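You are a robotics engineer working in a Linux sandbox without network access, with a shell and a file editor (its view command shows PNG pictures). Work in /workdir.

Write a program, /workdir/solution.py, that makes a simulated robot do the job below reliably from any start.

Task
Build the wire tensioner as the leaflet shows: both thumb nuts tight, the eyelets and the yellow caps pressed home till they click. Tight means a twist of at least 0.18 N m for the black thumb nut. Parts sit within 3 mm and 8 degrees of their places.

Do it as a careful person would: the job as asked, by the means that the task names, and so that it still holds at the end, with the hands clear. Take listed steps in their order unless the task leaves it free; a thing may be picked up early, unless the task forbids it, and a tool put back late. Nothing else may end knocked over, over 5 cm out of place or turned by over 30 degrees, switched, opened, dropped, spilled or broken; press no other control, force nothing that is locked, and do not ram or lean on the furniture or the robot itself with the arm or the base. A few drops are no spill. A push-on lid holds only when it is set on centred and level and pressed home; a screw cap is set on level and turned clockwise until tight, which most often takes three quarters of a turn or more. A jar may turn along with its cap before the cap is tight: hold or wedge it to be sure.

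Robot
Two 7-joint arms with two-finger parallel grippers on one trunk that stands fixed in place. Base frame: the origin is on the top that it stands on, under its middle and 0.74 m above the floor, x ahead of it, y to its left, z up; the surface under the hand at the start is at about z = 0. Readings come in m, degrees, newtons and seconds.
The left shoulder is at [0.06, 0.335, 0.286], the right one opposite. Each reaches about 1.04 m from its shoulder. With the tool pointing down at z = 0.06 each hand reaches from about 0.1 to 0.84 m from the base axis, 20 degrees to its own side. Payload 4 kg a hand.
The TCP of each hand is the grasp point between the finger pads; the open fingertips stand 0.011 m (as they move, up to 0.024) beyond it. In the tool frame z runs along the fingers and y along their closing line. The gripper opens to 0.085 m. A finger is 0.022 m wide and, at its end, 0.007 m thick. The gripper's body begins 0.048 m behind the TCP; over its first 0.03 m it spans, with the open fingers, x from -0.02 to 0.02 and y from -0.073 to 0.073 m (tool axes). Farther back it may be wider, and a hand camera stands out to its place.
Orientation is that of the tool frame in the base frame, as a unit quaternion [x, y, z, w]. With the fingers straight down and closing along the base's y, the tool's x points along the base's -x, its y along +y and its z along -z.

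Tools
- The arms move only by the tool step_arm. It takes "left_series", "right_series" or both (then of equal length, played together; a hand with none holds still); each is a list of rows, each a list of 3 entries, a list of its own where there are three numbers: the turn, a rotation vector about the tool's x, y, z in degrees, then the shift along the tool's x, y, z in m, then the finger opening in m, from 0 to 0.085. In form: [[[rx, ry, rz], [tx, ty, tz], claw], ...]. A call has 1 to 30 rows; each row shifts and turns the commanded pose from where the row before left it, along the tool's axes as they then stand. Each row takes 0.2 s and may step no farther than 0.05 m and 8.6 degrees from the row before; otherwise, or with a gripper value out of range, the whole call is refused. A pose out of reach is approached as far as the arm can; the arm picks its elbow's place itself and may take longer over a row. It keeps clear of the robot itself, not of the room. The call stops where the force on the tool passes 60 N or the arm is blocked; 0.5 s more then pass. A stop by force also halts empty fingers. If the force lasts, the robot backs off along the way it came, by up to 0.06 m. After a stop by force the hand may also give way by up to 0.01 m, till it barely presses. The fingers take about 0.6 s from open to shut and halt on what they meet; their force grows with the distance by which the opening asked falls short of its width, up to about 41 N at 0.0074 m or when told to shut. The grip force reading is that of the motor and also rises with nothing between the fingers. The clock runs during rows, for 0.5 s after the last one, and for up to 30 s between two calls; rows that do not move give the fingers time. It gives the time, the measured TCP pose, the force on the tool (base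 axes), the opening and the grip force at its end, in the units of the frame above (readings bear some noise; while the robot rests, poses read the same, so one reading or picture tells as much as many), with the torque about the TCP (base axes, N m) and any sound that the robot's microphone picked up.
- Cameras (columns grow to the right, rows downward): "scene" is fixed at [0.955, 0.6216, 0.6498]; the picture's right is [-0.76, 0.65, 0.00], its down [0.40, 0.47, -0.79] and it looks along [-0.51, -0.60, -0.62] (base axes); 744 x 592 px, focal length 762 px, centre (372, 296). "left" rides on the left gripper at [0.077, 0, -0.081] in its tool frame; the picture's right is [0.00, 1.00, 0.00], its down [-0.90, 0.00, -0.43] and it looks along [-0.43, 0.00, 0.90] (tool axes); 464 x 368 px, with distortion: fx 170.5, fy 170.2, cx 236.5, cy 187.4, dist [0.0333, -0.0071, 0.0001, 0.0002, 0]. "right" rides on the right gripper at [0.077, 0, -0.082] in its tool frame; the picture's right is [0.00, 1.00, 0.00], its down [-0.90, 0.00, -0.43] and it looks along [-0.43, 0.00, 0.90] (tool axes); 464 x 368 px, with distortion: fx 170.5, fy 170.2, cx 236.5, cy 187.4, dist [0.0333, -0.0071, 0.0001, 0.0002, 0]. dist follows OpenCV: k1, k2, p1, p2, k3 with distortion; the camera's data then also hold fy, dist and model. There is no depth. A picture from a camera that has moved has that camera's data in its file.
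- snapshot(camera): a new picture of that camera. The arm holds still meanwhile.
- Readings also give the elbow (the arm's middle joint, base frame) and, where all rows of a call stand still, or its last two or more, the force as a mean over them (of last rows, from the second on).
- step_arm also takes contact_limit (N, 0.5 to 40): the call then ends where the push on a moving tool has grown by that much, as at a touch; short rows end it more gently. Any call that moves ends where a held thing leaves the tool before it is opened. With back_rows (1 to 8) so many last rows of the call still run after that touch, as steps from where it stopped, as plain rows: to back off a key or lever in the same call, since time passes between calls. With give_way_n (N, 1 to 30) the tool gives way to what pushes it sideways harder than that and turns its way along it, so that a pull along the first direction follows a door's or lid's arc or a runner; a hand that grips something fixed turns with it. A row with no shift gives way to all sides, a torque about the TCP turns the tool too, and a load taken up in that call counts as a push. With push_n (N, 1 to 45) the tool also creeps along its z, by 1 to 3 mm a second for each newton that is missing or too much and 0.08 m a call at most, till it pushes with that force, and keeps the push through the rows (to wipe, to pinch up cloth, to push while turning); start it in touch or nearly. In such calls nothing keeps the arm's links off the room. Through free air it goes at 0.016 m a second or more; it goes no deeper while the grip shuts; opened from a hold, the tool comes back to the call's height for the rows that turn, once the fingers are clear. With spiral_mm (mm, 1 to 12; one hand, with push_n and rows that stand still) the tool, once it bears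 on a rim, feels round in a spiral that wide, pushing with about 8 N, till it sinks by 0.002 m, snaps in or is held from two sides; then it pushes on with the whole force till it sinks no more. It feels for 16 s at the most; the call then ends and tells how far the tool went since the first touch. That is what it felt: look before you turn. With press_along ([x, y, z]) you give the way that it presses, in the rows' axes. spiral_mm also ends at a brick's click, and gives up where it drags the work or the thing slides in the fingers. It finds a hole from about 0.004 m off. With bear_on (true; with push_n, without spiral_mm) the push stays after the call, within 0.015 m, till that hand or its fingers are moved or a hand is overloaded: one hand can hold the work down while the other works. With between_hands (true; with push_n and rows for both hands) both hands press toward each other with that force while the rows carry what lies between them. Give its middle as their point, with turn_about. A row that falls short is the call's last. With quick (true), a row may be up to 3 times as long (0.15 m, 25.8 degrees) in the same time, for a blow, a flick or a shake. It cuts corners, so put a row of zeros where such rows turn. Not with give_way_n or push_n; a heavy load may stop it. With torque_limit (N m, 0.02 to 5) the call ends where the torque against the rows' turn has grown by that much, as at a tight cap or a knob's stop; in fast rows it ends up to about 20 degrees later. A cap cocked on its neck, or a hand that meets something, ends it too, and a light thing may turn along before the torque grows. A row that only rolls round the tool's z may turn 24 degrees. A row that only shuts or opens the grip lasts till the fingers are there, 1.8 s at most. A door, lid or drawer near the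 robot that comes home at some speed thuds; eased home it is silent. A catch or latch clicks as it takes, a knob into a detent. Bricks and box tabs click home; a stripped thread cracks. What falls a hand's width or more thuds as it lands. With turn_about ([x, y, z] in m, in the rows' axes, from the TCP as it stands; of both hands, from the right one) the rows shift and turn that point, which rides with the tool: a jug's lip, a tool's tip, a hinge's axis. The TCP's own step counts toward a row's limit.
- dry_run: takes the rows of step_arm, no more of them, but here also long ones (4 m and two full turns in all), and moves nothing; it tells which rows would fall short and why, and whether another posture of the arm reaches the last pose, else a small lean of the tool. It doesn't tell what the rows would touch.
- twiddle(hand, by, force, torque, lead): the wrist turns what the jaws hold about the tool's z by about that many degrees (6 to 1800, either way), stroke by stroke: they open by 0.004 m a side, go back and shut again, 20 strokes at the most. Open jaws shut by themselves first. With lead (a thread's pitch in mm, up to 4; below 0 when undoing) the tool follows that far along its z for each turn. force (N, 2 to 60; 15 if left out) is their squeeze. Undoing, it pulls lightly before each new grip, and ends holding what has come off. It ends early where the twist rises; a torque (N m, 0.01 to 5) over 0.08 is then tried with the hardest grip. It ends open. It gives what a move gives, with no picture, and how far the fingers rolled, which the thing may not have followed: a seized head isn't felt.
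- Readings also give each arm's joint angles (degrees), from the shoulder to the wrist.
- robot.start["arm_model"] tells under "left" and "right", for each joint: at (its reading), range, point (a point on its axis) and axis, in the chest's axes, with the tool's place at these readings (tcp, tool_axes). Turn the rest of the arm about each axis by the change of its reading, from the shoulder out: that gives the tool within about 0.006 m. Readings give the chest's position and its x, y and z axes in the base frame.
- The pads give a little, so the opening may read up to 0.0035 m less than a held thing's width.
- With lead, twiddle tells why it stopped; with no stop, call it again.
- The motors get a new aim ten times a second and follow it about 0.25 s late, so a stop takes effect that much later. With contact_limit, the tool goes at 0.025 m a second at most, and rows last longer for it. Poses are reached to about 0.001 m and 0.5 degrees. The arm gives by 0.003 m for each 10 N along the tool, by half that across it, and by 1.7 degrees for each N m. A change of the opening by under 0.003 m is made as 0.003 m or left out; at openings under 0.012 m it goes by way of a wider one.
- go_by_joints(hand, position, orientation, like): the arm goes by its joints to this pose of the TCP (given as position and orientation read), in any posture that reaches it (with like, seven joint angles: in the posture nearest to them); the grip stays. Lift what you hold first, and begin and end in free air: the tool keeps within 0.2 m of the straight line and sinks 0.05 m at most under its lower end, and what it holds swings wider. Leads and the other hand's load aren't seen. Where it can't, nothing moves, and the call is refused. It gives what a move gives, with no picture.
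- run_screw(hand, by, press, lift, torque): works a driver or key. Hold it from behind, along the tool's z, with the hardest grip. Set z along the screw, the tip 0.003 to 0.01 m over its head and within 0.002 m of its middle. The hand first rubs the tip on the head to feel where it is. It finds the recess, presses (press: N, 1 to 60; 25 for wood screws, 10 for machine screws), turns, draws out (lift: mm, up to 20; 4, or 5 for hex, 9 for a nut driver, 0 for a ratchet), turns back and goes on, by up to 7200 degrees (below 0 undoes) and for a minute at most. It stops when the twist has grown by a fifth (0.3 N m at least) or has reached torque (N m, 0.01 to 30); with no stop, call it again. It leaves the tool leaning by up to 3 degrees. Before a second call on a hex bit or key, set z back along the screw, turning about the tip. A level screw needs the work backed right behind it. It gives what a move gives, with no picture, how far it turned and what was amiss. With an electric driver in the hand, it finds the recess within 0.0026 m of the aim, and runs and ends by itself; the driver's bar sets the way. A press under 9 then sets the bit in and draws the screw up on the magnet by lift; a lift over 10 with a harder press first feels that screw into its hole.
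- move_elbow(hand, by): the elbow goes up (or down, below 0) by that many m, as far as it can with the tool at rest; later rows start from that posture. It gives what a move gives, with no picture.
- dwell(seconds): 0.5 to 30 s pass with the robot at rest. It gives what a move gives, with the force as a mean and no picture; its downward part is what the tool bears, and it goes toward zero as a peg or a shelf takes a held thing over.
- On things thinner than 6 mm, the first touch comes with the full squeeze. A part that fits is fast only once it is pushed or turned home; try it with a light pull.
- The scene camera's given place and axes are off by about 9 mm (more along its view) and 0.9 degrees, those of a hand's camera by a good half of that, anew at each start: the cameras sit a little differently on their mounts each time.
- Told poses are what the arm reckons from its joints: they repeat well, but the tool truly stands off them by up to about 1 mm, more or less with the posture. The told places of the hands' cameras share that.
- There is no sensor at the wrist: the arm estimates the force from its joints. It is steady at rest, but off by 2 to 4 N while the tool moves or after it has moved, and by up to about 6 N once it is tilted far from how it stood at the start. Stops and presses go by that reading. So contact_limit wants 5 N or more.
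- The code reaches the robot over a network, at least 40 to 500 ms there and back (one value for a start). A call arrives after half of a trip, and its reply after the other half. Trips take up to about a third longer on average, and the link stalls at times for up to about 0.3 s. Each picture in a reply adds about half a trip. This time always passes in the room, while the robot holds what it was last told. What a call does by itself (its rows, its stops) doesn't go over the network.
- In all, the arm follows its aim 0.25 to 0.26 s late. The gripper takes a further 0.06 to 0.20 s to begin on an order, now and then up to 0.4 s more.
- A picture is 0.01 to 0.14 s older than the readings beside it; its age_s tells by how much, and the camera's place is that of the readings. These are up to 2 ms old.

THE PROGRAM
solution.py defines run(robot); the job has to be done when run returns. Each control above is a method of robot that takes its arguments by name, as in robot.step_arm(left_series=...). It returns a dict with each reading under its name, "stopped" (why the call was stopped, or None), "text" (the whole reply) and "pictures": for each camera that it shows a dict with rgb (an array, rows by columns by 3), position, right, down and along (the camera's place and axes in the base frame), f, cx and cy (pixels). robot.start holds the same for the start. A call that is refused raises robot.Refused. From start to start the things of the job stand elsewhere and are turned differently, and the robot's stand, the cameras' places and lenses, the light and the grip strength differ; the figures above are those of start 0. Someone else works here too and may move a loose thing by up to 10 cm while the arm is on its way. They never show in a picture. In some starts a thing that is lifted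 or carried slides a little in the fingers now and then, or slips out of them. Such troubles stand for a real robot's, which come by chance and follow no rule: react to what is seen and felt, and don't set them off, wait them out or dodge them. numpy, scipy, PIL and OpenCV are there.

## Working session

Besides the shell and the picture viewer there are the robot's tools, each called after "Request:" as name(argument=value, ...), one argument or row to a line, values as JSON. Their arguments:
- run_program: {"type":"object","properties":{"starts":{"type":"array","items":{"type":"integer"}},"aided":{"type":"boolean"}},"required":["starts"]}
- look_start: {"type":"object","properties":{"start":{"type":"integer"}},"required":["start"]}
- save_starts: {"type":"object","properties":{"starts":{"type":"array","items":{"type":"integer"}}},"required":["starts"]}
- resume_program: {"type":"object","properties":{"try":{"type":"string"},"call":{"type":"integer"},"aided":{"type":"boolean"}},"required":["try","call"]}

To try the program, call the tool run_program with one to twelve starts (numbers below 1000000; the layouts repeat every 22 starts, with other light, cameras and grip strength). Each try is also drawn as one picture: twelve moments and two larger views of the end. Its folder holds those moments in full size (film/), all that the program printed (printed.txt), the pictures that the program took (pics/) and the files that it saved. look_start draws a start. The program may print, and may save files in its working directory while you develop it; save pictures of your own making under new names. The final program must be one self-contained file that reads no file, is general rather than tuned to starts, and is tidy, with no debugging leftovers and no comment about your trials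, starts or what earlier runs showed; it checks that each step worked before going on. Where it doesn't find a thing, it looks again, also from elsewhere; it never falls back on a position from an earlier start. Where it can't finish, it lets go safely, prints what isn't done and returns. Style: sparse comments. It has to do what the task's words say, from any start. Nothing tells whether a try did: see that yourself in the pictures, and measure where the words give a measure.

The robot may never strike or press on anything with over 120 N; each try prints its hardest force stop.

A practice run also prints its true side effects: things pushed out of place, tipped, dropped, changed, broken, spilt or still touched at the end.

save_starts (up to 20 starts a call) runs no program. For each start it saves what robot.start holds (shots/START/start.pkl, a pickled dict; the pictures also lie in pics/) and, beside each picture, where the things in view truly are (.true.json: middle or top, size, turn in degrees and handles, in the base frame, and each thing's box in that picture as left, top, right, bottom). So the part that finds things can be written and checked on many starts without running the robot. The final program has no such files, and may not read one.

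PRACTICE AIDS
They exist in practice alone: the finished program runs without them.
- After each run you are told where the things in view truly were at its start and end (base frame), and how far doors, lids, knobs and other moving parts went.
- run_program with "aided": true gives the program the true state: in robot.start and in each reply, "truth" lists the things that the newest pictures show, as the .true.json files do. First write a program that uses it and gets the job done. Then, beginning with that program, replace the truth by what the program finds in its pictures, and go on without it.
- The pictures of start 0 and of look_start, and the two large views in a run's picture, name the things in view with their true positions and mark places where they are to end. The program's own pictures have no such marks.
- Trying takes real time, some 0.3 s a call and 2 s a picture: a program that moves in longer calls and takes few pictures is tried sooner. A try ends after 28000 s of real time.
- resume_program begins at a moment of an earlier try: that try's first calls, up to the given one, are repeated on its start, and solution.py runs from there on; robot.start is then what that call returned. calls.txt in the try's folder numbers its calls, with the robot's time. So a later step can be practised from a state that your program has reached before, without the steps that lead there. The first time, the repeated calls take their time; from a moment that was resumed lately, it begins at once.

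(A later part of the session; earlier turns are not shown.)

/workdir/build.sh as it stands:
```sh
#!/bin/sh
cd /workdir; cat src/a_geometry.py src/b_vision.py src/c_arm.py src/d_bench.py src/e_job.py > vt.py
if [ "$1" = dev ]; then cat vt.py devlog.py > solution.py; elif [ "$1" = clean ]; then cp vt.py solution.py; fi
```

```bash
cd /workdir; sed -n 1,380p src/e_job.py
```

```text
# ---------------------------------------------------------------- getting about

NO_HAND = np.empty((0, 4))


def approach(poses, step=None):
    """Where the hand starts straight down and where it works; on the table, first where it stops to look."""
    if step:
        return np.stack([raised(poses, max(step.entry + 10 * MM, 25 * MM)), poses])
    return np.stack([raised(poses @ frame(z=-40 * MM), 40 * MM), raised(poses, 25 * MM), poses])


class Pilot:
    """Moves one arm at a time clear of everything known, the other one parked."""

    def __init__(self, robot, bench):
        self.bench = bench
        self.arms = [Arm(robot, side) for side in ('left', 'right')]
        self.shunned = []
        self.choose_parking()

    def other(self, arm):
        return self.arms[arm is self.arms[0]]

    def is_parked(self, arm):
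        return arm.is_at(arm.parking)

    def around(self, arm, radii, swings, heights, tilts=(0,)):
        """Tool poses round the arm's shoulder, the camera outward; swings count toward the arm's own side."""
        radius, swing, z, tilt = grid(radii, swings, heights, tilts)
        x, y, _ = arm.chain.shoulder
        swing = swing * np.sign(y)
        return tool_frame(x + radius * np.cos(np.radians(swing)), y + radius * np.sin(np.radians(swing)), z, swing, tilt)

    def choose_parking(self):
        for arm in self.arms:
            poses = self.around(arm, [.33], [50, 35, 20, 10, 0, -10], [.25, .33, .41])
            centres, radii = arm.chain.spheres(arm.chain.posture(poses), hand_spheres(.085))
            room = (distance_to(self.bench.fixtures(), centres) - radii).min(1)
            liking = poses[:, 1, 3] * np.sign(arm.chain.shoulder[1]) - .3 * poses[:, 2, 3] + 50 * np.minimum(room, .02)
            arm.parking = poses[liking.argmax()]

    def room(self, arm, postures, hand, others, without=None):
        """Each posture's distance from the nearest obstacle, and from the table."""
        centres, radii = arm.chain.spheres(postures, hand)
        solids = self.bench.solids(without) + self.other(arm).chain.solids(others)
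        if without:
            solids.append((without.pose, without.prisms, 0))
        return (distance_to(solids, centres) - radii).min(1), (centres[..., 2] - radii).min(1)

    def effort(self, arm, stages, opening, target=None):
        """How awkward it is to go through each column of poses; infinite where it can't be done."""
        other = self.other(arm)
        postures = arm.chain.posture(stages.reshape(-1, 4, 4)).reshape(len(stages), -1, 7)
        effort = np.max([arm.chain.strain(q) for q in postures], axis=0)
        able = np.isfinite(effort)
        if able.any():
            room, height = np.reshape(self.room(arm, postures[:, able].reshape(-1, 7), hand_spheres(opening),
                                                other.chain.posture(other.parking[None])[0], target), (2, len(stages), -1))
            tight = (1 - np.minimum(room / (15 * MM), 1)).sum(0)
            effort[able] += np.where(np.minimum(room, height).min(0) > 0, .7 * tight, np.inf)
        for side, pose in self.shunned:
            if side == arm.side:
                effort += 3 * ((gap(pose, stages) < .03) & (abs(stages - pose).max((2, 3)) < .3)).any(0)
        return effort

    def grip_efforts(self, arm, poses, choices, step=None, target=None):
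        """The effort of each grip (rows) on a part at each pose (columns)."""
        efforts = np.empty((len(choices), len(poses)))
        for opening in {grip.opening for grip in choices}:
            alike = [i for i, grip in enumerate(choices) if grip.opening == opening]
            tools = np.concatenate([poses @ choices[i].pose for i in alike])
            efforts[alike] = self.effort(arm, approach(tools, step), opening, target).reshape(len(alike), -1)
        return efforts

    def look_down(self, arm, pose):
        """Goes above the pose, turned as little as lets the camera see the plate steeply."""
        heading, tilt, rise = grid(yaw_of(pose) + np.arange(-180, 180, 30), [-30, -15, 0, 15, 30, 40], [.055, .11])
        poses = tool_frame(*pose[:2, 3], pose[2, 3] + rise, heading, tilt)
        dislike = norm(turn(pose, poses), axis=1) / 20 + 20 * rise + np.maximum(-tilt, 0) / 2
        self.travel(arm, poses[np.argmin(self.effort(arm, poses[None], arm.opening) + dislike)])

    def clearance(self, arm, sweeps):
        """The least room along each run of postures."""
        room = np.min(self.room(arm, sweeps.reshape(-1, 7), arm.hand(), self.other(arm).joints), axis=0)
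        return room.reshape(sweeps.shape[:-1]).min(-1)

    def detours(self, arm, start, end, need):
        """Grows a tree of clear steps from either end; gives the ways on which the two meet."""
        def nearest(postures, branches):
            tips = np.array([branch[-1] for branch in branches])
            index = norm(postures[:, None] - tips, axis=2).argmin(1)
            clear = self.clearance(arm, np.linspace(postures, tips[index], 16, axis=1)) > need
            return [branches[i] + [posture] for i, posture in zip(index[clear], postures[clear])], np.flatnonzero(clear)

        chain, random = arm.chain, np.random.default_rng(len(self.shunned))
        open_air = chain.posture(self.around(arm, [.32, .45], np.arange(-75, 46, 15), [.2, .34]))
        lowest = chain.forward(np.array([start, end]))[0][:, 2, 3].min()
        trees = [[start]], [[end]]
        for growing, other in [trees, trees[::-1]] * 10:
            open_air[:, 6] = random.uniform(*sorted([start[6], end[6]]), len(open_air))
            nearby = [growing[i][-1] for i in random.integers(len(growing), size=70)]
            aims = np.vstack([open_air[::2], nearby + random.normal(0, (.07, .1, 0, .14, .1, .14, .2), (70, 7))])
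            aims = aims[np.isfinite(chain.strain(aims)) & (chain.forward(aims)[0][:, 2, 3] > lowest)]
            grown = nearest(aims, growing)[0]
            if grown:
                growing += grown
                ways = [grown[i] + rest[-2::-1] for rest, i in zip(*nearest(np.array([way[-1] for way in grown]), other))]
                for way in sorted(ways, key=lambda way: norm(np.diff(way, axis=0), axis=1).sum())[:6]:
                    yield way if growing is trees[0] else way[::-1]

    def clear_route(self, arm, goal, onward):
        """Tries ways through the joints' space: straight, over the top, then round about."""
        chain, others, refusals = arm.chain, self.other(arm).joints, 0
        start, end = chain.settle(arm.joints[None], arm.pose)[0], chain.posture(goal[None])[0]
        if not np.isfinite([start, end]).all():
            return None
        need = min(self.clearance(arm, start[None]), np.clip(self.clearance(arm, end[None]), 0, 15 * MM)) - 3 * MM
        plain = [[start, end]] + [[start, chain.settle(start[None], raised(arm.pose, height), 8)[0],
                                   chain.posture(raised(goal, height)[None])[0], end] for height in (.05, .12, .2)]
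        for route in concatenated(plain, self.detours(arm, start, end, need)):
            poses = arm.path(route) if np.isfinite(route).all() else None
            trail = chain.follow(arm.joints, poses + onward) if poses else None
            if trail is None or onward and self.room(arm, trail[len(poses):], NO_HAND, others)[0].min() < -10 * MM:
                continue
            trail = np.vstack([arm.joints, trail[:len(poses)]])
            if self.clearance(arm, np.linspace(trail[:-1], trail[1:], 5).reshape(-1, 7)) > min(need, max(need - 5 * MM, 0)):
                if arm.allows(poses + onward):
                    return arm.paced(poses, trail)
                refusals += 1
                if refusals == 4:
                    break
        return None

    def travel(self, arm, goal, then=None):
        """Takes the hand through free air to the goal, such that it can `then` go straight on."""
        if not self.is_parked(self.other(arm)):
            self.park(self.other(arm))
        self.fly(arm, goal, [] if then is None else line(goal, then))

    def swing_over(self, arm, goal):
        posture = arm.chain.posture(aloft(goal)[None])[0]
        sweep = np.linspace(arm.chain.settle(arm.joints[None], aloft(arm.pose), 8)[0], posture, 60)
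        if np.isfinite(sweep).all() and self.clearance(arm, sweep) > 10 * MM:
            arm.swing(posture)

    def fly(self, arm, goal, onward):
        try:
            poses = self.clear_route(arm, goal, onward)
            for remedy in (arm.lift_elbow, lambda: self.swing_over(arm, goal), arm.unwind):
                if poses is None:
                    remedy()
                    poses = self.clear_route(arm, goal, onward)
            if poses is None:
                raise Retry(f'no clear way for the {arm.side} arm')
            arm.play(poses)
            arm.aim = arm.pose
            if arm.stopped or gap(arm.pose, goal) > .02:
                raise Retry(f'the {arm.side} arm was held up: {arm.stopped}')
            if not arm.is_at(goal):
                arm.move(goal)
            arm.lift_elbow()
        except Retry:
            self.shunned.append((arm.side, goal))
            raise

    def park(self, arm):
        self.rise(arm)
        self.fly(arm, arm.parking, [])

    def rise(self, arm):
        """Straight up, till the hand is above everything on the table."""
        hand = arm.hand()
        short = .07 - (carry(arm.pose, hand[:, :3])[:, 2] - hand[:, 3]).min()
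        if short > 5 * MM:
            arm.move(raised(arm.pose, short))


# ---------------------------------------------------------------- the job

# At first these parts only settle a little into their place: by at least this much more than beside it.
SHALLOW = {'pad': .7 * MM, 'nut': 1.3 * MM, 'eyelet': MM}
SLACKS = (0., 3 * MM, 6 * MM)


@dataclass
class Pick:
    arm: Arm
    thing: Thing
    grip: Grip
    turn: np.ndarray
    direct: bool
    effort: float

    @property
    def pose(self):
        return self.thing.pose @ self.turn @ self.grip.pose


class Builder:
    def __init__(self, robot):
        self.robot, self.bench = robot, Bench()
        self.pilot = Pilot(robot, self.bench)
        self.arms = self.pilot.arms
        self.plate_moved = False
        self.lost_at = self.searched = None
        self.shown, self.clicked = [], []
        self.tries, self.slides, self.turned = Counter(), Counter(), Counter()

    # ---- looking

    def look(self, arm):
        view = arm.view()
        self.plate_moved |= self.bench.plate is not None and plate_has_left(view, self.bench.plate)
        self.shown = self.bench.note(view, arm.held_in(view))
        return view

    def scene(self):
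        return View(self.robot.snapshot(camera='scene')['pictures']['scene'])

    def survey(self, found, focus, spread=.45):
        """Looks from place after place, each showing the most of what is unseen near the focus."""
        bench, views, options = self.bench, [], []
        for arm in self.arms:
            poses = self.pilot.around(arm, [.3, .42, .54, .66], np.arange(-100, 61, 20), [.16, .26], [-15, 0, 25])
            for pose in poses[self.pilot.effort(arm, poses[None], .085) < 2.5]:
                eye = pose @ arm.camera
                pixels = arm.first_view.project(bench.cells, eye)
                near = norm(bench.cells - eye[:3, 3], axis=1) < min(.5, 1.7 * eye[2, 3])
                options.append((arm, pose, near & arm.first_view.shows(pixels, 15) & (pixels[:, 1] < 210)))
        away = np.where(distance_to(bench.fixtures(), bench.cells) > 0, norm(bench.cells - focus, axis=1), np.inf)
        for k in range(16):
            if found(views) or not options:
                break
            likely = np.exp(-(away / min(spread + .04 * k, .45)) ** 2)
            gains = [(bench.unseen * likely)[cells].sum() / (1 + gap(arm.pose, pose) + self.pilot.is_parked(arm))
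                     for arm, pose, cells in options]
            arm, pose, _ = options.pop(int(np.argmax(gains)))
            with suppress(Retry):
                self.pilot.travel(arm, pose)
                views.append(self.look(arm))
        return views

    def views_of_plate(self, arm, place):
        """Pictures from all round the wrist's range."""
        heading, tilt, away = grid(np.arange(0, 360, 15), [0, 20], [.25, .32])
        poses = tool_frame(*place[:3, 3], heading, tilt) @ frame(.18 * away - .077, 0, .081 - away)
        effort = self.pilot.effort(arm, poses[None], .085) + 5 * away
        rolls = np.degrees(arm.chain.posture(poses)[:, 6])
        views = []
        for i, roll in enumerate(np.array([115, 40, -40, -115]) * (1 if arm.joints[6] > 0 else -1)):
            choice = np.where(np.isfinite(effort), effort + abs(rolls - roll) / 15 + abs(tilt - 20 * (i % 2)) / 20, np.inf)
            if np.isfinite(choice.min()):
                effort[choice.argmin()] = np.inf
                with suppress(Retry):
                    self.pilot.travel(arm, poses[choice.argmin()])
                    views.append(arm.view())
        return views

    def views_round(self, thing):
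        """Close, slanting pictures of a thing from three sides."""
        middle, options, views = thing.middle, [], []
        bearing, heading, tilt, away = grid(np.arange(0, 360, 30), np.arange(0, 360, 30), [0, 20], [.17, .22])
        sides = frame(yaw=bearing, pitch=38)[:, :3, 2]
        hidden = distance_to(self.bench.solids(thing), middle + sides * np.linspace(.03, .15, 13)[:, None, None]).min(0) < 12 * MM
        for arm in self.arms:
            poses = frame(*(middle + away[:, None] * sides).T) @ tool_frame(0, 0, 0, heading, tilt) @ frame(*-arm.camera[:3, 3])
            pixels = arm.first_view.project(middle[None], poses @ arm.camera)[:, 0]
            effort = self.pilot.effort(arm, poses[None], arm.claw) + 20 * away + 3 * hidden + self.pilot.is_parked(arm)
            effort[~arm.first_view.shows(pixels, 60) | (pixels[:, 1] > 180)] = np.inf
            options.append((np.sort(effort)[:60].clip(0, 20).sum(), arm, poses, effort))
        _, arm, poses, effort = min(options, key=lambda option: option[0])
        for _ in range(5):
            best = np.argmin(effort + norm(turn(arm.pose, poses), axis=1) / 90)
            if len(views) == 3 or np.isinf(effort[best]):
                break
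            effort += 8 * np.maximum(np.cos(np.radians(bearing - bearing[best])) + .2, 0)
            with suppress(Retry):
                self.pilot.travel(arm, poses[best])
                views.append(self.look(arm))
        return views

    def locate_plate(self, arm, rough, calibrate=False):
        """Finds the plate exactly, and on it how the hand's camera sits."""
        self.bench.plate = rough
        views = self.views_of_plate(arm, rough)
        rough = find_plate(views) if views else None
        if rough is None:
            raise Retry('the plate is not to be seen')
        tries = [fit(views, PLATE_OUTLINE, rough @ frame(yaw=yaw), (12, 8, 5, 3, 2, 1.5, 1.5), calibrate=calibrate)
                 for yaw in (0, 180)]
        plate, support, *mount = max(tries, key=lambda result: result[1])
        if support < .4:
            raise Retry('the plate is not to be made out')
        self.bench.plate, self.plate_moved = plate, False
        arm.mount = mount[0] if mount else arm.mount
        for view in views:
            view.remount(arm.mount)
            self.bench.note(view, arm.held_in(view))
        return views

    def follow_plate(self, arm):
        """A picture for work on the plate, which is measured anew in it."""
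        view, bench = self.look(arm), self.bench
        beside_hand = shrunk(view.image.max(2) > 70, 5) | shrunk(view.ground, 3)
        outline = PLATE_OUTLINE[view.read(beside_hand, carry(bench.plate, PLATE_OUTLINE[:, :3]))[0]]
        plate, support = fit([view], outline, bench.plate, (12, 6, 3, 1.5))
        if self.plate_moved or support < .35:
            self.plate_moved = True
            raise Retry('the plate is not where it was')
        bench.plate = plate
        if any(step.kind == 'lever' for step in bench.fitted):
            lever, support = fit([view], KINDS['lever'].outline, plate @ LEVER_SEAT, (3, 2, 1.5))
            bench.lever = inv(plate) @ lever if support > .3 else bench.lever
        return view

    def find_plate_again(self, arm):
        rough = find_plate([self.scene(), arm.view()])
        self.locate_plate(arm, self.bench.plate if rough is None else rough)

    def miss(self, kind, place):
        """Notes where a part was last, so that a fresh search begins there."""
        self.bench.sought, self.lost_at, self.searched = kind, place, None

    def get_bearings(self):
        bench = self.bench
        views = [self.scene()] + [arm.first_view for arm in self.arms]
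        bench.leaflet = find_leaflet(views)
        self.pilot.choose_parking()
        for arm in self.arms:
            arm.unwind()
            arm.lift_elbow()
        views += self.survey(lambda more: find_plate(views + more) is not None, (.4, 0, 0))
        bench.plate = find_plate(views)
        if bench.plate is None:
            raise Retry('the plate is not to be seen')
        for arm in self.arms:
            views += self.locate_plate(arm, bench.plate, calibrate=True)
            arm.first_view.remount(arm.mount)
        leaflet = find_leaflet(views)
        bench.leaflet = bench.leaflet if leaflet is None else leaflet
        self.survey(lambda _: all(len(bench.of_kind(kind)) >= bench.wanted(kind) for kind in KINDS), bench.plate[:3, 3])
        bench.footholds += [thing.pose[:2, 3] for thing in bench.things if thing.kind] + [bench.plate[:2, 3]]

    # ---- taking and putting down

    def seat_efforts(self, arm, step, choices):
        seats = self.bench.seat(step) @ KINDS[step.kind].turns
        return self.pilot.grip_efforts(arm, seats, choices, step) + max(self.tries[arm, step] - 1, 0)

    def picks(self, step):
        """The easiest ways to take each part to the seat, or else to a place from which that is easy."""
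        bench, kind = self.bench, KINDS[step.kind]
        onward = {arm: self.seat_efforts(arm, step, kind.fitting).min(1) + [grip.penalty for grip in kind.fitting]
                  for arm in self.arms}
        detour = 2.5 + min(efforts.min() for efforts in onward.values())
        for thing, arm, direct in product(bench.of_kind(step.kind), self.arms, (True, False)):
            choices = kind.fitting if direct else kind.moving
            if direct and not bench.lies_free(thing):
                continue
            turns, dislike = (kind.turns, 0) if thing.stands else (TUMBLES, 4 - 4 * TUMBLES[:, 2, 2])
            efforts = self.pilot.grip_efforts(arm, thing.pose @ turns, choices, target=thing) + dislike
            efforts += (onward[arm] if direct else np.array([detour + grip.penalty for grip in choices]))[:, None]
            i, j = np.unravel_index(efforts.argmin(), efforts.shape)
            effort = efforts[i, j] + .4 * self.pilot.is_parked(arm) + thing.doubt - 6 * thing.is_raised
            if np.isfinite(effort):
                yield Pick(arm, thing, choices[i], turns[j], direct, effort)

    def choose_pick(self, step):
        bench = self.bench
        known = len(bench.of_kind(step.kind))
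        if known < (1 if self.searched == step.kind else bench.wanted(step.kind)):
            self.searched = bench.sought = step.kind
            bench.unseen[:] = 1
            focus, spread = (bench.plate, .45) if self.lost_at is None else (self.lost_at, .1)
            self.survey(lambda _: len(bench.of_kind(step.kind)) > known, focus[:3, 3] * (1, 1, 0), spread)
        for bench.slack in SLACKS:
            picks = list(self.picks(step))
            if picks:
```

```bash
cd /workdir; sed -n 380,680p src/e_job.py
```

```text
            if picks:
                return min(picks, key=lambda pick: pick.effort)
        bench.things = [thing for thing in bench.things if thing.kind != step.kind]
        self.plate_moved = True
        raise Retry(f'found no {step.kind} that can be taken and fitted')

    def take(self, pick):
        arm, thing, grip, bench = pick.arm, pick.thing, pick.grip, self.bench
        name, kind, planned = thing.kind, KINDS[thing.kind], pick.pose
        arm.claw = grip.opening
        self.pilot.travel(arm, approach(planned)[0])
        view = self.look(arm)
        if thing not in bench.things or thing.kind != name:
            self.miss(name, thing.pose)
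            raise Retry(f'the {name} is not where it was')
        thing.pose, support = fit([view], kind.outline, thing.pose, (1.5, 1.5) if thing in self.shown else (6, 3, 1.5),
                                  (0, 1) if kind.is_round else (0, 1, 5))
        if thing not in self.shown and support < .55:
            thing.kind = None
            self.miss(name, thing.pose)
            raise Retry(f'that is no {name}')
        lie = toppled_cap(view, thing, bench.ground_at(thing.pose[:3, 3])) if name == 'cap' else None
        thing.pose = thing.pose if lie is None else lie
        stops = approach(pick.pose)
        if (norm(turn(planned, pick.pose)) > 15 or pick.direct and not bench.lies_free(thing)
                or np.isinf(self.pilot.effort(arm, stops[:, None], grip.opening, thing)[0])):
            raise Retry(f'the {name} needs another grip')
        self.pilot.travel(arm, *stops[1:])
        for _ in range(2):
            if not arm.is_at(stops[2]):
                arm.feel(stops[2])
        if not arm.is_at(stops[2]):
            self.pilot.shunned.append((arm.side, stops[2]))
            raise Retry(f'something is in the way of the fingers at the {name}')
        arm.set_claw(0)
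        excess = (arm.opening - grip.width) / MM
        soft = -24 < excess < -3.5
        if name in LOOKALIKE and (soft or abs(excess) < 3.5):
            thing.kind, thing.felt = 'pad' if soft else 'disc', True
        elif not -3.5 < excess < 2:
            thing.doubt += 1
            self.pilot.shunned.append((arm.side, stops[2]))
            arm.set_claw(grip.opening)
            raise Retry(f'the fingers missed the {name}')
        if thing.kind != name:
            arm.set_claw(grip.opening)
            bench.sort_lookalikes()
            raise Retry(f'that is a {thing.kind}')
        in_hand = inv(grip.pose)
        in_hand[[0, 2], 3] = (inv(arm.pose) @ thing.pose @ pick.turn)[[0, 2], 3]
        bench.things.remove(thing)
        arm.load = Load(name, grip, in_hand, arm.opening)
        if pick.direct:
            arm.load.pixels = arm.view().margin(kind, arm.pose @ in_hand)
        self.pilot.rise(arm)
        bench.slack = 0.

    def set_aside(self, arm, step):
        """Puts the held part on a free place from which it is easy to fit."""
        bench, pilot, load, kind = self.bench, self.pilot, arm.load, KINDS[arm.load.kind]
        onward = {hand: self.seat_efforts(hand, step, kind.fitting).min(1) for hand in self.arms}
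        spots = bench.free_spots((kind.length / 2 + 25) * MM)
        reach = np.array([norm(spots - hand.chain.shoulder * (1, 1, 0), axis=1) for hand in self.arms])
        spots = spots[np.argsort((abs(reach - .5) ** 2).sum(0) * 10 + .3 * norm(spots - arm.pose[:3, 3], axis=1))]
        best_effort, best = np.inf, None
        for i, spot in enumerate(spots[::len(spots) // 40 + 1]):
            poses = frame(*spot, np.arange(0, 360, 15))
            down = pilot.grip_efforts(arm, poses, [load.grip])[0]
            again = np.min([(pilot.grip_efforts(hand, poses, kind.fitting) + onward[hand][:, None]).min(0)
                            + .4 * (hand is not arm) for hand in self.arms], axis=0)
            efforts = down + np.minimum(again.min() if kind.is_round else again, 12 + i)
            if efforts.min() < best_effort:
                best_effort, best = efforts.min(), poses[efforts.argmin()]
            if best_effort < min(effort.min() for effort in onward.values()) + 2 + .15 * i:
                break
        if best is None:
            raise Retry(f'no free place for the {load.kind}')
        stops = approach(best @ inv(load.pose))
        pilot.travel(arm, stops[0])
        self.look(arm)
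        if distance_to(bench.solids(), carry(best, kind.outline[:, :3])).min() < 10 * MM:
            raise Retry('the free place is taken')
        pilot.travel(arm, *stops[1:])
        for _ in range(2):
            if arm.pose[2, 3] > stops[2, 2, 3] + 3 * MM:
                arm.feel(raised(stops[2], -MM))
        arm.let_go()
        bench.things.append(Thing(load.kind, kind.colour, best, kind.prisms, .3, 1., 1., felt=True))
        arm.move(stops[1])
        pilot.travel(arm, stops[0])
        self.look(arm)

    # ---- fitting

    def thread_on(self, arm, step, seated):
        """Lowers the held part onto its post or into its slot, dabbing round for the hole where it stands on top."""
        entry, rest = raised(seated, step.entry), raised(seated, step.rest)
        arm.move(raised(entry, 4 * MM), within=.4 * MM)
        if step.kind in SHALLOW:
            beside = arm.dab(entry @ frame(y=5 * MM))
            return arm.search(raised(entry, -beside), SHALLOW[step.kind], 30)
        for _ in range(6):
            arm.feel(raised(arm.aim, rest[2, 3] - arm.aim[2, 3] - 2 * MM))
            if arm.pose[2, 3] - rest[2, 3] < min(5 * MM, (step.entry - step.rest) / 2):
                return True
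            level = raised(arm.aim, arm.pose[2, 3] - arm.aim[2, 3])
            if not arm.search(level, 1.3 * MM, 30 if level[2, 3] > entry[2, 3] - 4 * MM else 8):
                break
        return False

    def insert(self, arm, step):
        """Sets the held part in its place, and presses it home if it is one that clicks."""
        bench, kind = self.bench, KINDS[step.kind]
        for bench.slack in SLACKS:
            efforts = self.seat_efforts(arm, step, [arm.load.grip])[0]
            if np.isfinite(efforts.min()):
                break
        else:
            raise Retry('the seat is out of reach with this grip')
        hold = kind.turns[efforts.argmin()] @ inv(arm.load.pose)
        self.pilot.look_down(arm, approach(bench.seat(step) @ hold, step)[0])
        uncovered = self.follow_plate(arm).ground & arm.load.pixels
        if uncovered.sum() > 25 and self.slides[step] < 3:
            self.slides[step] += 1
            raise Retry(f'the {step.kind} has slid in the fingers')
        above, seated = approach(bench.seat(step) @ hold, step)
        self.pilot.travel(arm, above, seated)
        arm.clicked = False
        is_on = self.thread_on(arm, step, seated)
        if is_on and step.kind in CLICKING:
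            arm.press(26, seated[2, 3] - 2 * MM)
            is_on = arm.clicked or arm.pose[2, 3] - seated[2, 3] < (step.entry + step.rest) / 2
        if not is_on:
            raise Retry(f'the {step.name} does not go on')
        arm.let_go()
        bench.fitted.append(step)
        arm.move(above)
        self.clicked += [step] * arm.clicked

    def write_off(self, step):
        self.bench.fitted.remove(step)
        self.miss(step.kind, self.bench.seat(step))
        raise Retry(f'the {step.name} has not stayed on')

    def shows_on_seat(self, step, view):
        seat = self.bench.seat(step)
        pose, support = fit([view], KINDS[step.kind].outline, seat, (2, 1.5), (2,), any_tone=True)
        return support > .4 and gap(pose, seat) < 4 * MM

    def confirm(self, step):
        """Looks whether the part sits on its seat, in doubt also from elsewhere."""
        seat = self.bench.seat(step)
        arm = min(self.arms, key=lambda arm: gap(arm.pose, seat))
        self.pilot.look_down(arm, tool_frame(*raised(seat, max(step.entry, .015) + .034)[:3, 3], yaw_of(arm.pose), 0))
        if not (self.shows_on_seat(step, self.follow_plate(arm))
                or any(self.shows_on_seat(step, view) for view in self.views_of_plate(arm, seat))):
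            self.write_off(step)

    def go_over(self, step, choices, whole_turn=False):
        """Brings an empty hand over a fitted part; returns it and its pose for work there."""
        upright = frame(yaw=np.arange(0, 360, 15))
        if step.kind == 'eyelet':
            upright = frame(pitch=-90) @ frame(6.5 * MM) @ upright
        options = []
        for arm, grip in product(self.arms, choices):
            efforts = self.pilot.grip_efforts(arm, self.bench.seat(step) @ upright, [grip], step)[0]
            efforts += grip.penalty + .4 * self.pilot.is_parked(arm) + 4 * whole_turn * np.isinf(efforts).mean()
            options.append((efforts.min(), arm, upright[efforts.argmin()] @ grip.pose))
        effort, arm, hold = min(options, key=lambda option: option[0])
        if np.isinf(effort):
            raise Retry(f'the {step.name} is out of reach')
        arm.claw = choices[0].opening
        self.pilot.look_down(arm, approach(self.bench.seat(step) @ hold, step)[0])
        self.follow_plate(arm)
        above, seated = approach(self.bench.seat(step) @ hold, step)
        self.pilot.travel(arm, above, seated)
        return arm, seated

    def tighten(self, step):
        grip = KINDS['nut'].fitting[0]
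        arm, seated = self.go_over(step, [grip], whole_turn=True)

        def level_with_nut():
            left_to_go = np.clip(step.rest - self.turned[step] / 360 * THREAD_PITCH * MM, 0, step.rest)
            arm.move(frame(*(raised(seated, left_to_go + MM) - arm.pose)[:3, 3]) @ arm.pose)

        def twiddle(by, **options):
            level_with_nut()
            reply = arm.call('twiddle', hand=arm.side, by=by, lead=np.sign(by) * THREAD_PITCH, **options)
            self.turned[step] += reply['fingers rolled']
            return 'torque' in (arm.stopped or '')

        level_with_nut()
        arm.set_claw(0)
        width = arm.opening
        arm.set_claw(grip.opening)
        if abs(width - grip.width) > 4 * MM:
            self.turned[step] = 0
            self.write_off(step)
        tight = 0
        for call in range(8):
            tight = tight + 1 if twiddle(90 if tight else 800, torque=.3) else 0
            if tight == 2:
                break
            if tight and self.turned[step] < 360 and call < 2:
                # It binds at the top of the thread: back off and start anew.
                twiddle(-180)
                tight = 0
        arm.set_claw(grip.opening)
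        arm.move(raised(arm.pose, .07))
        if tight < 2:
            raise Retry(f'the {step.name} is not tight')

    def push_home(self, step):
        """Presses a part that has not clicked with the shut fingertips."""
        top = 20 if step.kind == 'eyelet' else 14
        arm, seated = self.go_over(step, pushes(top))
        arm.set_claw(0)
        arm.clicked = False
        arm.feel(raised(seated, -MM))
        arm.press(52, seated[2, 3] - 5 * MM)
        depth = seated[2, 3] - arm.pose[2, 3]
        arm.move(raised(arm.pose, .06))
        if arm.clicked:
            self.clicked.append(step)
        elif depth > 3.5 * MM:
            self.write_off(step)

    def tidy_hands(self, step):
        """After a mishap: up, and rid of whatever is held."""
        for arm in self.arms:
            if arm.has_lost_load():
                if norm((arm.pose @ arm.load.pose - self.bench.seat(step))[:2, 3]) < 5 * MM:
                    self.bench.fitted.append(step)
                self.miss(step.kind, arm.pose)
                arm.let_go()
            self.pilot.rise(arm)
            if self.plate_moved and not self.pilot.is_parked(arm):
                self.find_plate_again(arm)
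            if arm.load:
                self.set_aside(arm, step)

    def put_on(self, step):
        for _ in range(3):
            pick = self.choose_pick(step)
            self.take(pick)
            if pick.direct:
                self.tries[pick.arm, step] += 1
                return self.insert(pick.arm, step)
            self.set_aside(pick.arm, step)
        raise Retry(f'found no grip with which to fit the {step.name}')

    def attempt(self, step):
        self.bench.slack = 0.
        self.tidy_hands(step)
        if step not in self.bench.fitted:
            self.put_on(step)
        if step.kind == 'nut':
            self.tighten(step)
        elif step.kind in CLICKING:
            for _ in range(3):
                if step not in self.clicked:
                    self.push_home(step)
        else:
            self.confirm(step)

    def finish(self):
        for arm in self.arms:
            if arm.load:
                with suppress(Retry):
                    self.tidy_hands(STEPS[len(self.bench.fitted)])
            if arm.load:
                with suppress(Retry):
                    arm.feel(raised(arm.pose, -arm.pose[2, 3]))
                arm.let_go()
        for arm in self.arms:
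            with suppress(Retry):
                if not self.pilot.is_parked(arm):
                    self.pilot.park(arm)


def persist(action, tries):
    for _ in range(tries):
        try:
            action()
            return True
        except Retry as trouble:
            print(trouble)
    return False


def run(robot):
    builder = Builder(robot)
    left = list(STEPS)
    if persist(builder.get_bearings, 3):
        while left and persist(lambda: builder.attempt(left[0]), 16):
            left.pop(0)
    builder.finish()
    left = [step for step in STEPS if step in left or step.kind in CLICKING and step not in builder.clicked]
    print('not done: ' + ', '.join(step.name for step in left) if left else 'the tensioner is built')
```

```bash
cd /workdir; cat lie.py smp.py devlog.py x3.py x5.py ed.py fk.sh
```

```text
from vt import *
from scipy.ndimage import map_coordinates
DIRECTIONS = ring(0, 0, 1, 0, LIGHT, 48)[:, 3:5]
def corners(prisms):
    points=[]
    for x, y, a, b, r, bottom, top in prisms:
        flat = r * DIRECTIONS[::2] if r else np.c_[tuple(grid([-a, a], [-b, b]))]
        points += [np.c_[flat + (x, y), np.full(len(flat), z)] for z in (bottom, top)]
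    return np.vstack(points)
BODY={k:KINDS[k].prisms for k in KINDS}
BODY['nut']=[cylinder(0,0,13,7,16),cylinder(0,0,7,0,7)]
BODY['cap']=[cylinder(0,0,7.7,0,13.5)]
BODY['lever']=BODY['lever'][:3]
BODY['eyelet']=BODY['eyelet'][:1]
def bore(x, top): return [(x,0,0,-1),(x,0,top,1)]
MARKS={k:bore(0,KINDS[k].height/MM) for k in KINDS}
MARKS['cap']=MARKS['cap'][:1]
MARKS['eyelet']=bore(-14.5,13)+bore(-5.5,13)+[(18,0,6.5,0)]
MARKS['lever']=bore(-41.5,10)+bore(-11.5,8)+[(LEVER_PIN,0,z,0) for z in (20,28)]

def cues(view, kind, name):
    if kind.colour == 'plain':
        table = np.median(view.image[view.green][:, 1]) if view.green.any() else 140.
        white = view.image[..., 0] / min(255, 1.7 * table)
        body = view.plain & (white < .5 if name == 'nut' else white > .28 * (name != 'wheel'))
    else:
        body = view.warm & (colour_of(view.image) == kind.colour)
    body = binary_fill_holes(body).astype(np.uint8)
    field = cv2.distanceTransform(1 - body, cv2.DIST_L2, 5) - cv2.distanceTransform(body, cv2.DIST_L2, 5) + body - .5
    red = view.image[..., 0]
    dark = red < .72 * cv2.morphologyEx(red, cv2.MORPH_CLOSE, np.ones((15, 15), np.uint8))
    marks = dark | view.plain & (kind.colour != 'plain')
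    return cv2.GaussianBlur(field, (0, 0), .7), cv2.GaussianBlur(2 * marks.astype(np.float32) - 1, (0, 0), 1)

def sample(image, pixels):
    return cv2.remap(image, pixels.astype(np.float32), None, cv2.INTER_LINEAR, borderMode=cv2.BORDER_REPLICATE)

def lie_of(views, name, middle, ground_at, W=.25):
    kind, random = KINDS[name], np.random.default_rng(0)
    hull = corners(BODY[name]); centre = (hull.min(0) + hull.max(0)) / 2
    marks = np.array(MARKS[name], float); spots = marks[:, :3] * MM - centre
    maps = [cues(view, kind, name) for view in views]
    slopes = np.array([(view.project(middle + MM * np.eye(3)) - view.project(middle[None])).T for view in views])
    terms = np.vstack(DIRECTIONS @ slopes)
    poses = frame(*(middle + random.normal(0, 3 * MM, (3000, 3))).T)
    poses[:, :3, :3] = Rotation.random(len(poses), random).as_matrix()
    for spread in (12, 8, 5, 3, 2, 1, 0):
        contours = []
        for view in views:
            pixels = view.project(carry(poses, hull - centre))
            outer = np.take_along_axis(pixels, (DIRECTIONS[::2] @ pixels.transpose(0, 2, 1)).argmax(2)[..., None], 1).repeat(2, 1)
            contours.append((outer + np.roll(outer, -1, 1)) / 2)
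        shifts, scale = np.zeros((len(poses), 3)), 1 + spread / 5
        for _ in range(4):
            errors = np.hstack([sample(field, contour + (shifts @ slope.T)[:, None]) for (field, _), contour, slope in zip(maps, contours, slopes)])
            weights = 1 / (1 + (errors / scale / np.where(errors > 0, 2, .8)) ** 2)
            pull = terms.T * weights[:, None]
            shifts -= np.linalg.solve(pull @ terms + np.eye(3), pull @ errors[..., None])[..., 0]
        poses[:, :3, 3] += shifts * MM
        misfit = (errors ** 2 * weights).mean(1) / scale ** 2
        found = 0
        for view, (_, marked) in zip(views, maps):
            facing = ((view.eye - middle) / norm(view.eye - middle) * poses[:, :3, 2]).sum(1)[:, None] * marks[:, 3]
            found = found + (np.where(marks[:, 3], np.clip(3 * facing - .9, 0, 1), .5) * sample(marked, view.project(carry(poses, spots)))).sum(1)
        sunk = ground_at - carry(poses, corners(kind.prisms if name == 'lever' else BODY[name]) - centre)[..., 2].min(1)
        costs = misfit - W * found / len(views) / (len(marks) / 2) ** .5 + .1 * np.maximum(sunk / MM - 2, 0)
        order = np.argsort(costs)[:40]
        best = poses[order[0]]
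        poses = poses[order].repeat(12, 0) @ frame(0, 0, 0, *random.normal(0, spread, (3, 480)) * (np.arange(480) % 12 > 0))
    return best @ frame(*-centre), misfit[order[0]], found[order[0]]
if __name__=='__main__':
    import sys,time
    from smp import *
    rng=np.random.default_rng(1); ims=[]; out=[]
    for i,s in enumerate(samples()):
        k=s['kind']
        if k not in sys.argv[1:] and len(sys.argv)>1: continue
        t=s['truth']; c=np.array(t['centre']); V=[view(d) for d in s['views']]
        g=PLATE_TOP*(distance_to([(s['plate'],PLATE[:1],0)],c*(1,1,0)+(0,0,.006))<0); 
        m=c+np.r_[rng.normal(0,.002,2),0]; m[2]=KINDS[k].height/2+g; t0=time.time()
        inner=distance_to([(s['plate'],[block(0,0,300,150,-100,100)],0)],c)<-KINDS[k].length/2*MM
        P,cost,f=lie_of(V,k,m,PLATE_TOP*inner); h=corners(KINDS[k].prisms); mid=carry(P,((h.min(0)+h.max(0))/2)[None])[0]
        tilt=np.degrees(np.arccos(P[2,2])); tt=t['tilt']
        if k=='eyelet': tt=0
        if k not in('cap','nut','lever'): tilt=min(tilt,180-tilt); tt=min(tt,180-tt)
        bad=abs(tilt-tt)>12 or norm(mid-c)>.0035
        out.append(f"{'BAD ' if bad else ''}{i} {k} {tt}/{tilt:.0f} d{norm(mid-c)*1e3:.1f} c{cost:.2f} f{f:.1f}")
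        row=[]
        for d,v in zip(s['views'],V):
            px=v.project(c[None])[0]; S=int((max(t['size'])*.6+.008)*170/norm(c-v.eye)*1.3); z=125/(2*S)
            im=cv2.resize(cv2.getRectSubPix(bgr(d),(2*S,2*S),tuple(px)),(125,125),interpolation=cv2.INTER_CUBIC)
            q=((v.project(carry(P,corners(BODY[k])))-px)*z+62)*16
            cv2.polylines(im,[cv2.convexHull(q.astype(np.int32))],True,(255,255,255),1,cv2.LINE_AA,4); row.append(im)
        if bad: ims.append(lab(np.hstack(row+[row[0]*0]*(3-len(row))),f"{i} t{t['tilt']} e{tilt:.0f} c{cost:.2f}"))
    print('; '.join(sorted(out,key=lambda o:o.replace('BAD ','').split()[1]))); print(len(ims),'bad',round(time.time()-t0,1))
    mont(ims,'m.png',4)
import glob,os
from vw import *
from vt import *
def samples(pattern='runs/036_start*'):
    cache='smp_cache.pkl'
    if os.path.exists(cache): return pickle.load(open(cache,'rb'))
    out=[]
    for run in sorted(glob.glob(pattern)):
        if not os.path.exists(run+'/samples.pkl'): continue
        D=load(os.path.basename(run))
        for s in pickle.load(open(run+'/samples.pkl','rb')):
            s['views']=[d for d in D if s['first']<d['n']<=s['last']]; s['run']=run[14:]
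            if s['views']: out.append(s)
    pickle.dump(out,open(cache,'wb')); return out
def crop(d,c,r,size=150):
    v=view(d); px=v.project(np.array(c)[None])[0]; s=int(r*170/norm(c-v.eye)*1.15)
    return cv2.resize(cv2.getRectSubPix(bgr(d),(2*s,2*s),tuple(px)),(size,size),interpolation=cv2.INTER_CUBIC)
if __name__=='__main__':
    import sys
    S=samples(); ims=[]
    for i,s in enumerate(S):
        if s['kind'] in sys.argv[1:]:
            t=s['truth']; c=np.array(t['centre'])
            row=[crop(d,c,max(t['size'])*.6+.006,125) for d in s['views']]; row+=[row[0]*0]*(3-len(row))
            ims.append(lab(np.hstack(row),f"{i} s{s['run']} t{t['tilt']} z{c[2]*1e3:.0f}"))
    print(len(S),len(ims)); mont(ims,'m.png',4)


# ---- development log
import sys, time, functools, os, pickle, traceback
_log = open('log.txt','w',buffering=1)
_state = {'t': 0, 'n': 0, 't0': time.time(), 'views': [], 'truth': None}
_print = print
def L(*a): _print(f"[{_state['n']} {_state['t']:.0f}s]", *a, file=_log)
def print(*a): L('!!', *a); _log is sys.stdout or _print(f"[{_state['t']:.0f}]", *a)
def P(T): return f"({T[0,3]*1e3:.1f},{T[1,3]*1e3:.1f},{T[2,3]*1e3:.1f} y{yaw_of(T):.1f})"
def TP(T): return f"({T[0,3]*1e3:.0f},{T[1,3]*1e3:.0f},{T[2,3]*1e3:.0f} h{yaw_of(T):.0f} t{np.degrees(np.arcsin(T[2,0])):.0f})"
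def wrap(cls, name, before=None, after=None):
    f = getattr(cls, name)
    @functools.wraps(f)
    def g(*a, **k):
        if before: before(*a, **k)
        r = f(*a, **k)
        if after: after(r, *a, **k)
        return r
    setattr(cls, name, g)
def _call(r, arm, control, **k):
    _state['t'] = r['time']; _state['n'] += 1
    if r.get('truth'): _state['truth'] = r['truth']
    extra = [x[:150] for x in r['text'].split('\n') if x and not (control == 'move_elbow' and 'reach' in x) and not x.startswith(('left_', 'right_', 'time', 'chest', 'left joints', 'right joints'))]
    _press.append((arm.pose[2, 3], arm.force[2]))
    extra = [x for x in extra if 'changed by as much' not in x and 'so far' not in x]
    if extra or control != 'step_arm' or abs(arm.force[2]) > 40:
        L('   ', control, {a: b for a, b in k.items() if a in ('contact_limit', 'push_n', 'by')}, P(arm.pose), 'F', r[arm.side + '_ft_force'], 'op', arm.opening, 'q', np.degrees(arm.joints).round().astype(int).tolist() if control != 'step_arm' or any('reach' in e for e in extra) else '', [e.replace('the force on the tool changed by as much as was asked', 'TOUCH').split('; the comm')[0] for e in extra])
wrap(Arm, 'call', after=_call)
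wrap(Arm, 'allows', after=lambda r, arm, poses: r or L('    dry run refused', TP(poses[-1]), arm.robot.dry_run(**{arm.side + '_series': arm.rows(poses[::-(len(poses) // 31 + 1)][::-1])})['text'][:260]))
wrap(Pilot, 'fly', after=lambda r, s, arm, *a: L('  flew', arm.side, TP(arm.pose), np.degrees(arm.joints).round().astype(int).tolist()))
wrap(Builder, 'attempt', before=lambda s, step: L('STEP', step.name, 'real', round(time.time() - _state['t0'])))
wrap(Builder, 'choose_pick', after=lambda p, s, step: L('  pick', p.arm.side, p.thing.kind, P(p.thing.pose), TP(p.pose), 'direct' if p.direct else 'aside', f'e{p.effort:.1f} s{p.thing.support:.2f} w{p.thing.whiteness:.2f}'))
wrap(Builder, 'take', after=lambda r, s, p: L('  took', P(p.thing.pose), f's{p.thing.support:.2f} op {p.arm.opening*1e3:.1f}', 'in hand', ((p.arm.load.pose - inv(p.grip.pose))[:3, 3] * 1e3).round(1)))
_dabs = []
wrap(Arm, 'dab', after=lambda r, arm, place: _dabs.append(f"{(arm.pose - _state['seated'])[0,3]*1e3:.1f},{(arm.pose - _state['seated'])[1,3]*1e3:.1f}:{r*1e3:.1f}/{arm.force[2]:.0f}"))
wrap(Arm, 'search', after=lambda r, arm, *a: (L('    search', r, ' '.join(_dabs)), _dabs.clear()))
wrap(Builder, 'thread_on', before=lambda s, arm, step, seated: _state.update(seated=seated), after=lambda r, s, arm, step, seated: L('    threaded', r, ((arm.pose - seated)[:3, 3] * 1e3).round(1), 'rest', step.rest * 1e3, 'entry', round(step.entry * 1e3, 1)))
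wrap(Arm, 'feel', after=lambda r, arm, goal: L('    feel', 'touch' if arm.stopped else 'free', ((arm.pose - goal)[:3, 3] * 1e3).round(1), 'F', arm.force[2]))
_press = []
wrap(Arm, 'press', before=lambda arm, *a: _press.clear(), after=lambda r, arm, force, floor: L('    press', force, arm.clicked, ' '.join(f'{(z - floor) * 1e3:.1f}/{f:.0f}' for z, f in _press)))
def _height(s, step, view):
    seat = s.bench.seat(step); pose, support = fit([view], KINDS[step.kind].outline, seat, (2, 1.5), (2,), any_tone=True)
    return f'{(pose - seat)[2, 3] * 1e3:.1f}({support:.2f})'
wrap(Builder, 'shows_on_seat', after=lambda r, s, step, v: L('    height', _height(s, step, v) + ('' if r else '!')))
wrap(Builder, 'follow_plate', after=lambda r, s, arm: L('    plate', P(s.bench.plate), _true_plate(), 'uncovered', (r.ground & arm.load.pixels).sum() if arm.load else '', 'lever', P(inv(LEVER_SEAT) @ s.bench.lever) if s.bench.lever is not LEVER_SEAT else ''))
wrap(Builder, 'locate_plate', after=lambda r, s, arm, *a, **k: L('  located', len(r), P(s.bench.plate), (arm.mount[:3] * 1e3).round(1), np.degrees(arm.mount[3:]).round(2)))
wrap(Builder, 'get_bearings', after=lambda r, s: L('BEARINGS', s.bench.leaflet is not None and P(s.bench.leaflet), '; '.join(f'{t.kind or t.colour} {t.pose[0,3]*1e3:.0f},{t.pose[1,3]*1e3:.0f}' for t in s.bench.things)))
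wrap(Builder, 'set_aside', after=lambda r, s, arm, step: L('  aside', TP(arm.pose)))
wrap(Arm, 'let_go', before=lambda arm: L('    let go, part at', P(arm.pose @ arm.load.pose)))

def _true_plate(): return [(t['centre'][:2], t['yaw']) for t in _state['truth'] or () if 'plate' in t['name']]
def _view(arm):
    r = arm.robot.snapshot(camera=arm.side); _state['n'] += 1; _state['truth'] = r.get('truth')
    if _log is not sys.stdout:
        p = dict(r['pictures'][arm.side]); p['rgb'] = cv2.imencode('.png', p['rgb'])[1]
        with open('views.pkl', 'ab') as f: pickle.dump(dict(n=_state['n'], side=arm.side, picture=p, mount=arm.mount, pose=arm.pose, load=arm.load and (arm.load.kind, arm.load.pose), truth=r.get('truth'), where=[s.name for s in traceback.extract_stack()[-12:] if s.name != 'g']), f)
    return View(r['pictures'][arm.side], arm.mount)
Arm.view = _view
wrap(Builder, 'scene', after=lambda r, s: _state.update(n=_state['n'] + 1))

# ---- experiment: let parts fall on the way
_rng = None; _drops = Counter()
_play = Arm.play
def _dropping(arm, poses, **options):
    global _rng
    _rng = _rng or np.random.default_rng(int(abs(arm.chain.zero).sum() * 1e4))
    where = [s.name for s in traceback.extract_stack()[-12:]]
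    if arm.load and 'fly' in where and 'look_down' in where and len(poses) > 3:
        kind = arm.load.kind
        if _drops[kind] < (3 if kind == 'cap' else 1) and _rng.random() < (.7 if kind == 'cap' else .22):
            _drops[kind] += 1
            k = int(_rng.integers(max(2, len(poses) - (3 if kind == 'cap' else 8)), len(poses)))
            rows = arm.rows(poses[:k + 1])[-30:] if k < 30 else None
            if rows:
                for row in rows[max(k - 2, 0):]: row[2] = min(arm.load.opening + .02, .085)
                arm.call('step_arm', **{arm.side + '_series': rows})
                print('* dropped the', kind)
                return _play(arm, [arm.pose] * 3)
    return _play(arm, poses, **options)
Arm.play = _dropping

# ---- experiment: drop parts and take pictures of how they lie
def _parts(kind): return [t for t in _state['truth'] or () if t['name'].split()[-1] == kind.replace('lever', 'arm')]
def run(robot):
    b = Builder(robot); bench, pilot = b.bench, b.pilot
    rng = np.random.default_rng(int(abs(b.arms[0].chain.zero).sum() * 1e4))
    b.get_bearings(); samples = []; done = []
    for kind in ['cap', 'nut', 'lever', 'eyelet', 'cap', 'pulley', 'nut', 'disc', 'cap', 'eyelet', 'pad', 'wheel', 'pulley']:
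        step = [s for s in STEPS if s.kind == kind][0]
        try:
            for arm in b.arms:
                if arm.load: arm.let_go()
                pilot.rise(arm)
            bench.slack = 0
            picks = [p for p in b.picks(step) if all(norm(p.thing.pose[:2, 3] - d[:2]) > .03 for d in done)]
            if not picks: continue
            pick = min(picks, key=lambda p: p.effort); b.take(pick); arm = pick.arm
            n = 80
            xy = carry(bench.plate, np.c_[rng.uniform(-.2, .2, n), rng.uniform(-.13, .13, n), np.zeros(n)])
            poses = tool_frame(xy[:, 0], xy[:, 1], rng.uniform(.1, .13, n), rng.uniform(0, 360, n), rng.choice([0, 25, 50, 50]))
            ok = np.flatnonzero(pilot.effort(arm, poses[None], .05) < 2.5)
            pilot.travel(arm, poses[ok[0]])
            _state['truth'] = robot.snapshot(camera='scene')['truth']; before = _parts(kind); at = arm.pose[:3, 3]
            arm.let_go(); arm.call('dwell', seconds=3)
            b.look(arm); seen = _parts(kind)
            _state['truth'] = robot.snapshot(camera='scene')['truth']
            new = [t for t in seen + _parts(kind) if all(norm(np.subtract(t['centre'], o['centre'])) > .01 for o in before)]
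            if not new: print('not seen', kind); continue
            t = min(new, key=lambda t: norm(t['centre'] - at)); done.append(np.array(t['centre']))
            thing = Thing(None, KINDS[kind].colour, frame(*t['centre'][:2], bench.ground_at(np.array(t['centre']))), KINDS[kind].prisms, .1, 1.)
            bench.things = [x for x in bench.things if gap(x.pose, thing.pose) > .02] + [thing]
            n0 = _state['n']; views = b.views_round(thing)
            t = min(_parts(kind) or [t], key=lambda o: norm(np.subtract(t['centre'], o['centre'])))
            L('SAMPLE', kind, t)
            samples.append(dict(kind=kind, truth=t, first=n0, last=_state['n'], plate=bench.plate))
            pickle.dump(samples, open('samples.pkl', 'wb'))
        except (Retry, IndexError) as e: print(kind, e)
    _print(' '.join(f"{s['kind']}:{s['truth']['tilt']}" for s in samples))
G,V,A,B,J=[f'/workdir/src/{n}.py' for n in ('a_geometry','b_vision','c_arm','d_bench','e_job')]
def sub(path, old, new, count=1):
    s=open(path).read()
    assert s.count(old)==count, (s.count(old), path, old)
    open(path,'w').write(s.replace(old,new))
def cut(path, first, nxt, new):
    s=open(path).read(); a=s.index(first); b=s.index(nxt,a+1)
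    open(path,'w').write(s[:a]+new+s[b:])
#!/bin/bash
# usage: fk.sh starts...
cd /workdir; a=(); b=(); i=0; for n in "$@"; do if ((i++%2)); then b+=($n); else a+=($n); fi; done
python fake.py "${a[@]}" > f0.txt 2>&1 & python fake.py "${b[@]}" > f1.txt 2>&1; wait
cat f0.txt f1.txt | grep -v "^==\|is built" | cut -c1-150 | uniq -c | awk '{$1=($1>1?"x"$1:"")}1' | awk '{printf "%s;", $0; if ($1=="RESULT") print ""}'
```

```bash
cd /workdir; ./build.sh dev; python lie.py
```

```text
0 cap 90/99 d1.0 c1.17 f0.8; 5 cap 180/173 d0.5 c0.18 f2.3; BAD 7 cap 90/103 d0.7 c0.41 f0.3; 10 cap 90/95 d0.9 c0.34 f0.0; BAD 14 cap 82/101 d0.7 c0.57 f0.9; 17 cap 90/94 d1.4 c0.58 f0.5; 26 cap 90/101 d0.6 c0.27 f0.5; BAD 30 cap 0/93 d0.8 c0.14 f0.0; 33 cap 85/92 d0.7 c0.13 f0.0; BAD 38 cap 90/43 d1.6 c1.31 f0.0; 41 cap 180/175 d0.9 c0.73 f2.7; BAD 43 cap 90/25 d0.8 c0.95 f0.0; BAD 46 cap 180/166 d1.2 c1.23 f1.1; 48 cap 0/7 d1.7 c0.57 f0.0; 52 cap 0/8 d1.8 c0.69 f0.0; 56 cap 0/8 d1.2 c0.21 f0.0; BAD 58 cap 0/17 d0.6 c0.93 f0.0; BAD 62 cap 85/42 d0.9 c0.95 f0.0; 66 cap 158/166 d0.7 c0.25 f2.5; 13 disc 0/12 d3.0 c1.29 f-0.1; BAD 23 disc 0/17 d3.3 c1.39 f2.2; BAD 32 disc 0/22 d4.8 c0.93 f-2.3; BAD 47 disc 0/35 d6.1 c1.34 f-0.3; BAD 65 disc 0/12 d3.5 c1.44 f0.2; 4 eyelet 0/4 d1.4 c1.41 f6.3; 9 eyelet 0/11 d1.4 c1.92 f4.4; 15 eyelet 0/11 d1.6 c1.80 f5.6; 20 eyelet 0/8 d2.4 c2.19 f4.9; 24 eyelet 0/6 d2.3 c1.49 f5.3; BAD 29 eyelet 0/34 d1.1 c1.34 f5.1; BAD 34 eyelet 0/76 d1.1 c1.89 f2.4; BAD 40 eyelet 0/48 d1.1 c1.82 f3.7; BAD 45 eyelet 0/16 d3.8 c1.74 f3.9; BAD 49 eyelet 0/82 d778.9 c4.00 f-0.6; BAD 55 eyelet 0/33 d1.5 c1.83 f4.9; BAD 61 eyelet 0/32 d4.7 c1.93 f1.1; 3 lever 0/2 d1.4 c1.28 f5.9; 19 lever 90/89 d1.5 c0.74 f2.9; 28 lever 19/22 d1.9 c1.03 f4.8; BAD 54 lever 0/76 d11.8 c0.87 f-2.0; 60 lever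 9/10 d0.4 c1.23 f6.8; 2 nut 8/11 d1.2 c0.58 f2.8; BAD 8 nut 180/157 d4.2 c1.78 f0.1; BAD 12 nut 90/57 d1.7 c1.07 f0.8; BAD 18 nut 0/13 d2.0 c1.08 f2.5; 22 nut 0/8 d1.2 c1.30 f2.7; 27 nut 180/173 d1.3 c0.51 f2.8; 39 nut 140/130 d0.9 c0.94 f0.4; BAD 44 nut 180/177 d3.8 c2.07 f2.6; BAD 53 nut 0/14 d1.2 c0.58 f2.9; 59 nut 0/9 d1.6 c0.98 f0.6; 64 nut 46/44 d2.9 c0.75 f1.5; 25 pad 23/21 d1.7 c0.26 f2.6; 35 pad 30/29 d1.8 c0.25 f1.9; 67 pad 0/1 d1.3 c0.61 f2.9; 6 pulley 0/3 d0.8 c0.20 f2.8; 11 pulley 90/87 d3.1 c1.62 f-0.0; 21 pulley 0/8 d0.7 c0.83 f2.9; 31 pulley 90/89 d0.8 c0.22 f0.9; 37 pulley 0/3 d0.6 c0.16 f2.9; 42 pulley 0/5 d1.1 c0.27 f3.0; 51 pulley 0/9 d2.4 c1.05 f2.6; 57 pulley 0/4 d1.7 c0.69 f2.9; 63 pulley 90/88 d2.0 c1.04 f0.8; 1 wheel 90/89 d0.3 c0.60 f-0.9; 16 wheel 15/16 d1.1 c0.34 f2.8; 36 wheel 90/90 d0.8 c0.58 f0.8; 50 wheel 0/1 d0.9 c0.21 f3.0; BAD 68 wheel 90/27 d20.5 c0.63 f1.6
26 bad 0.2
```

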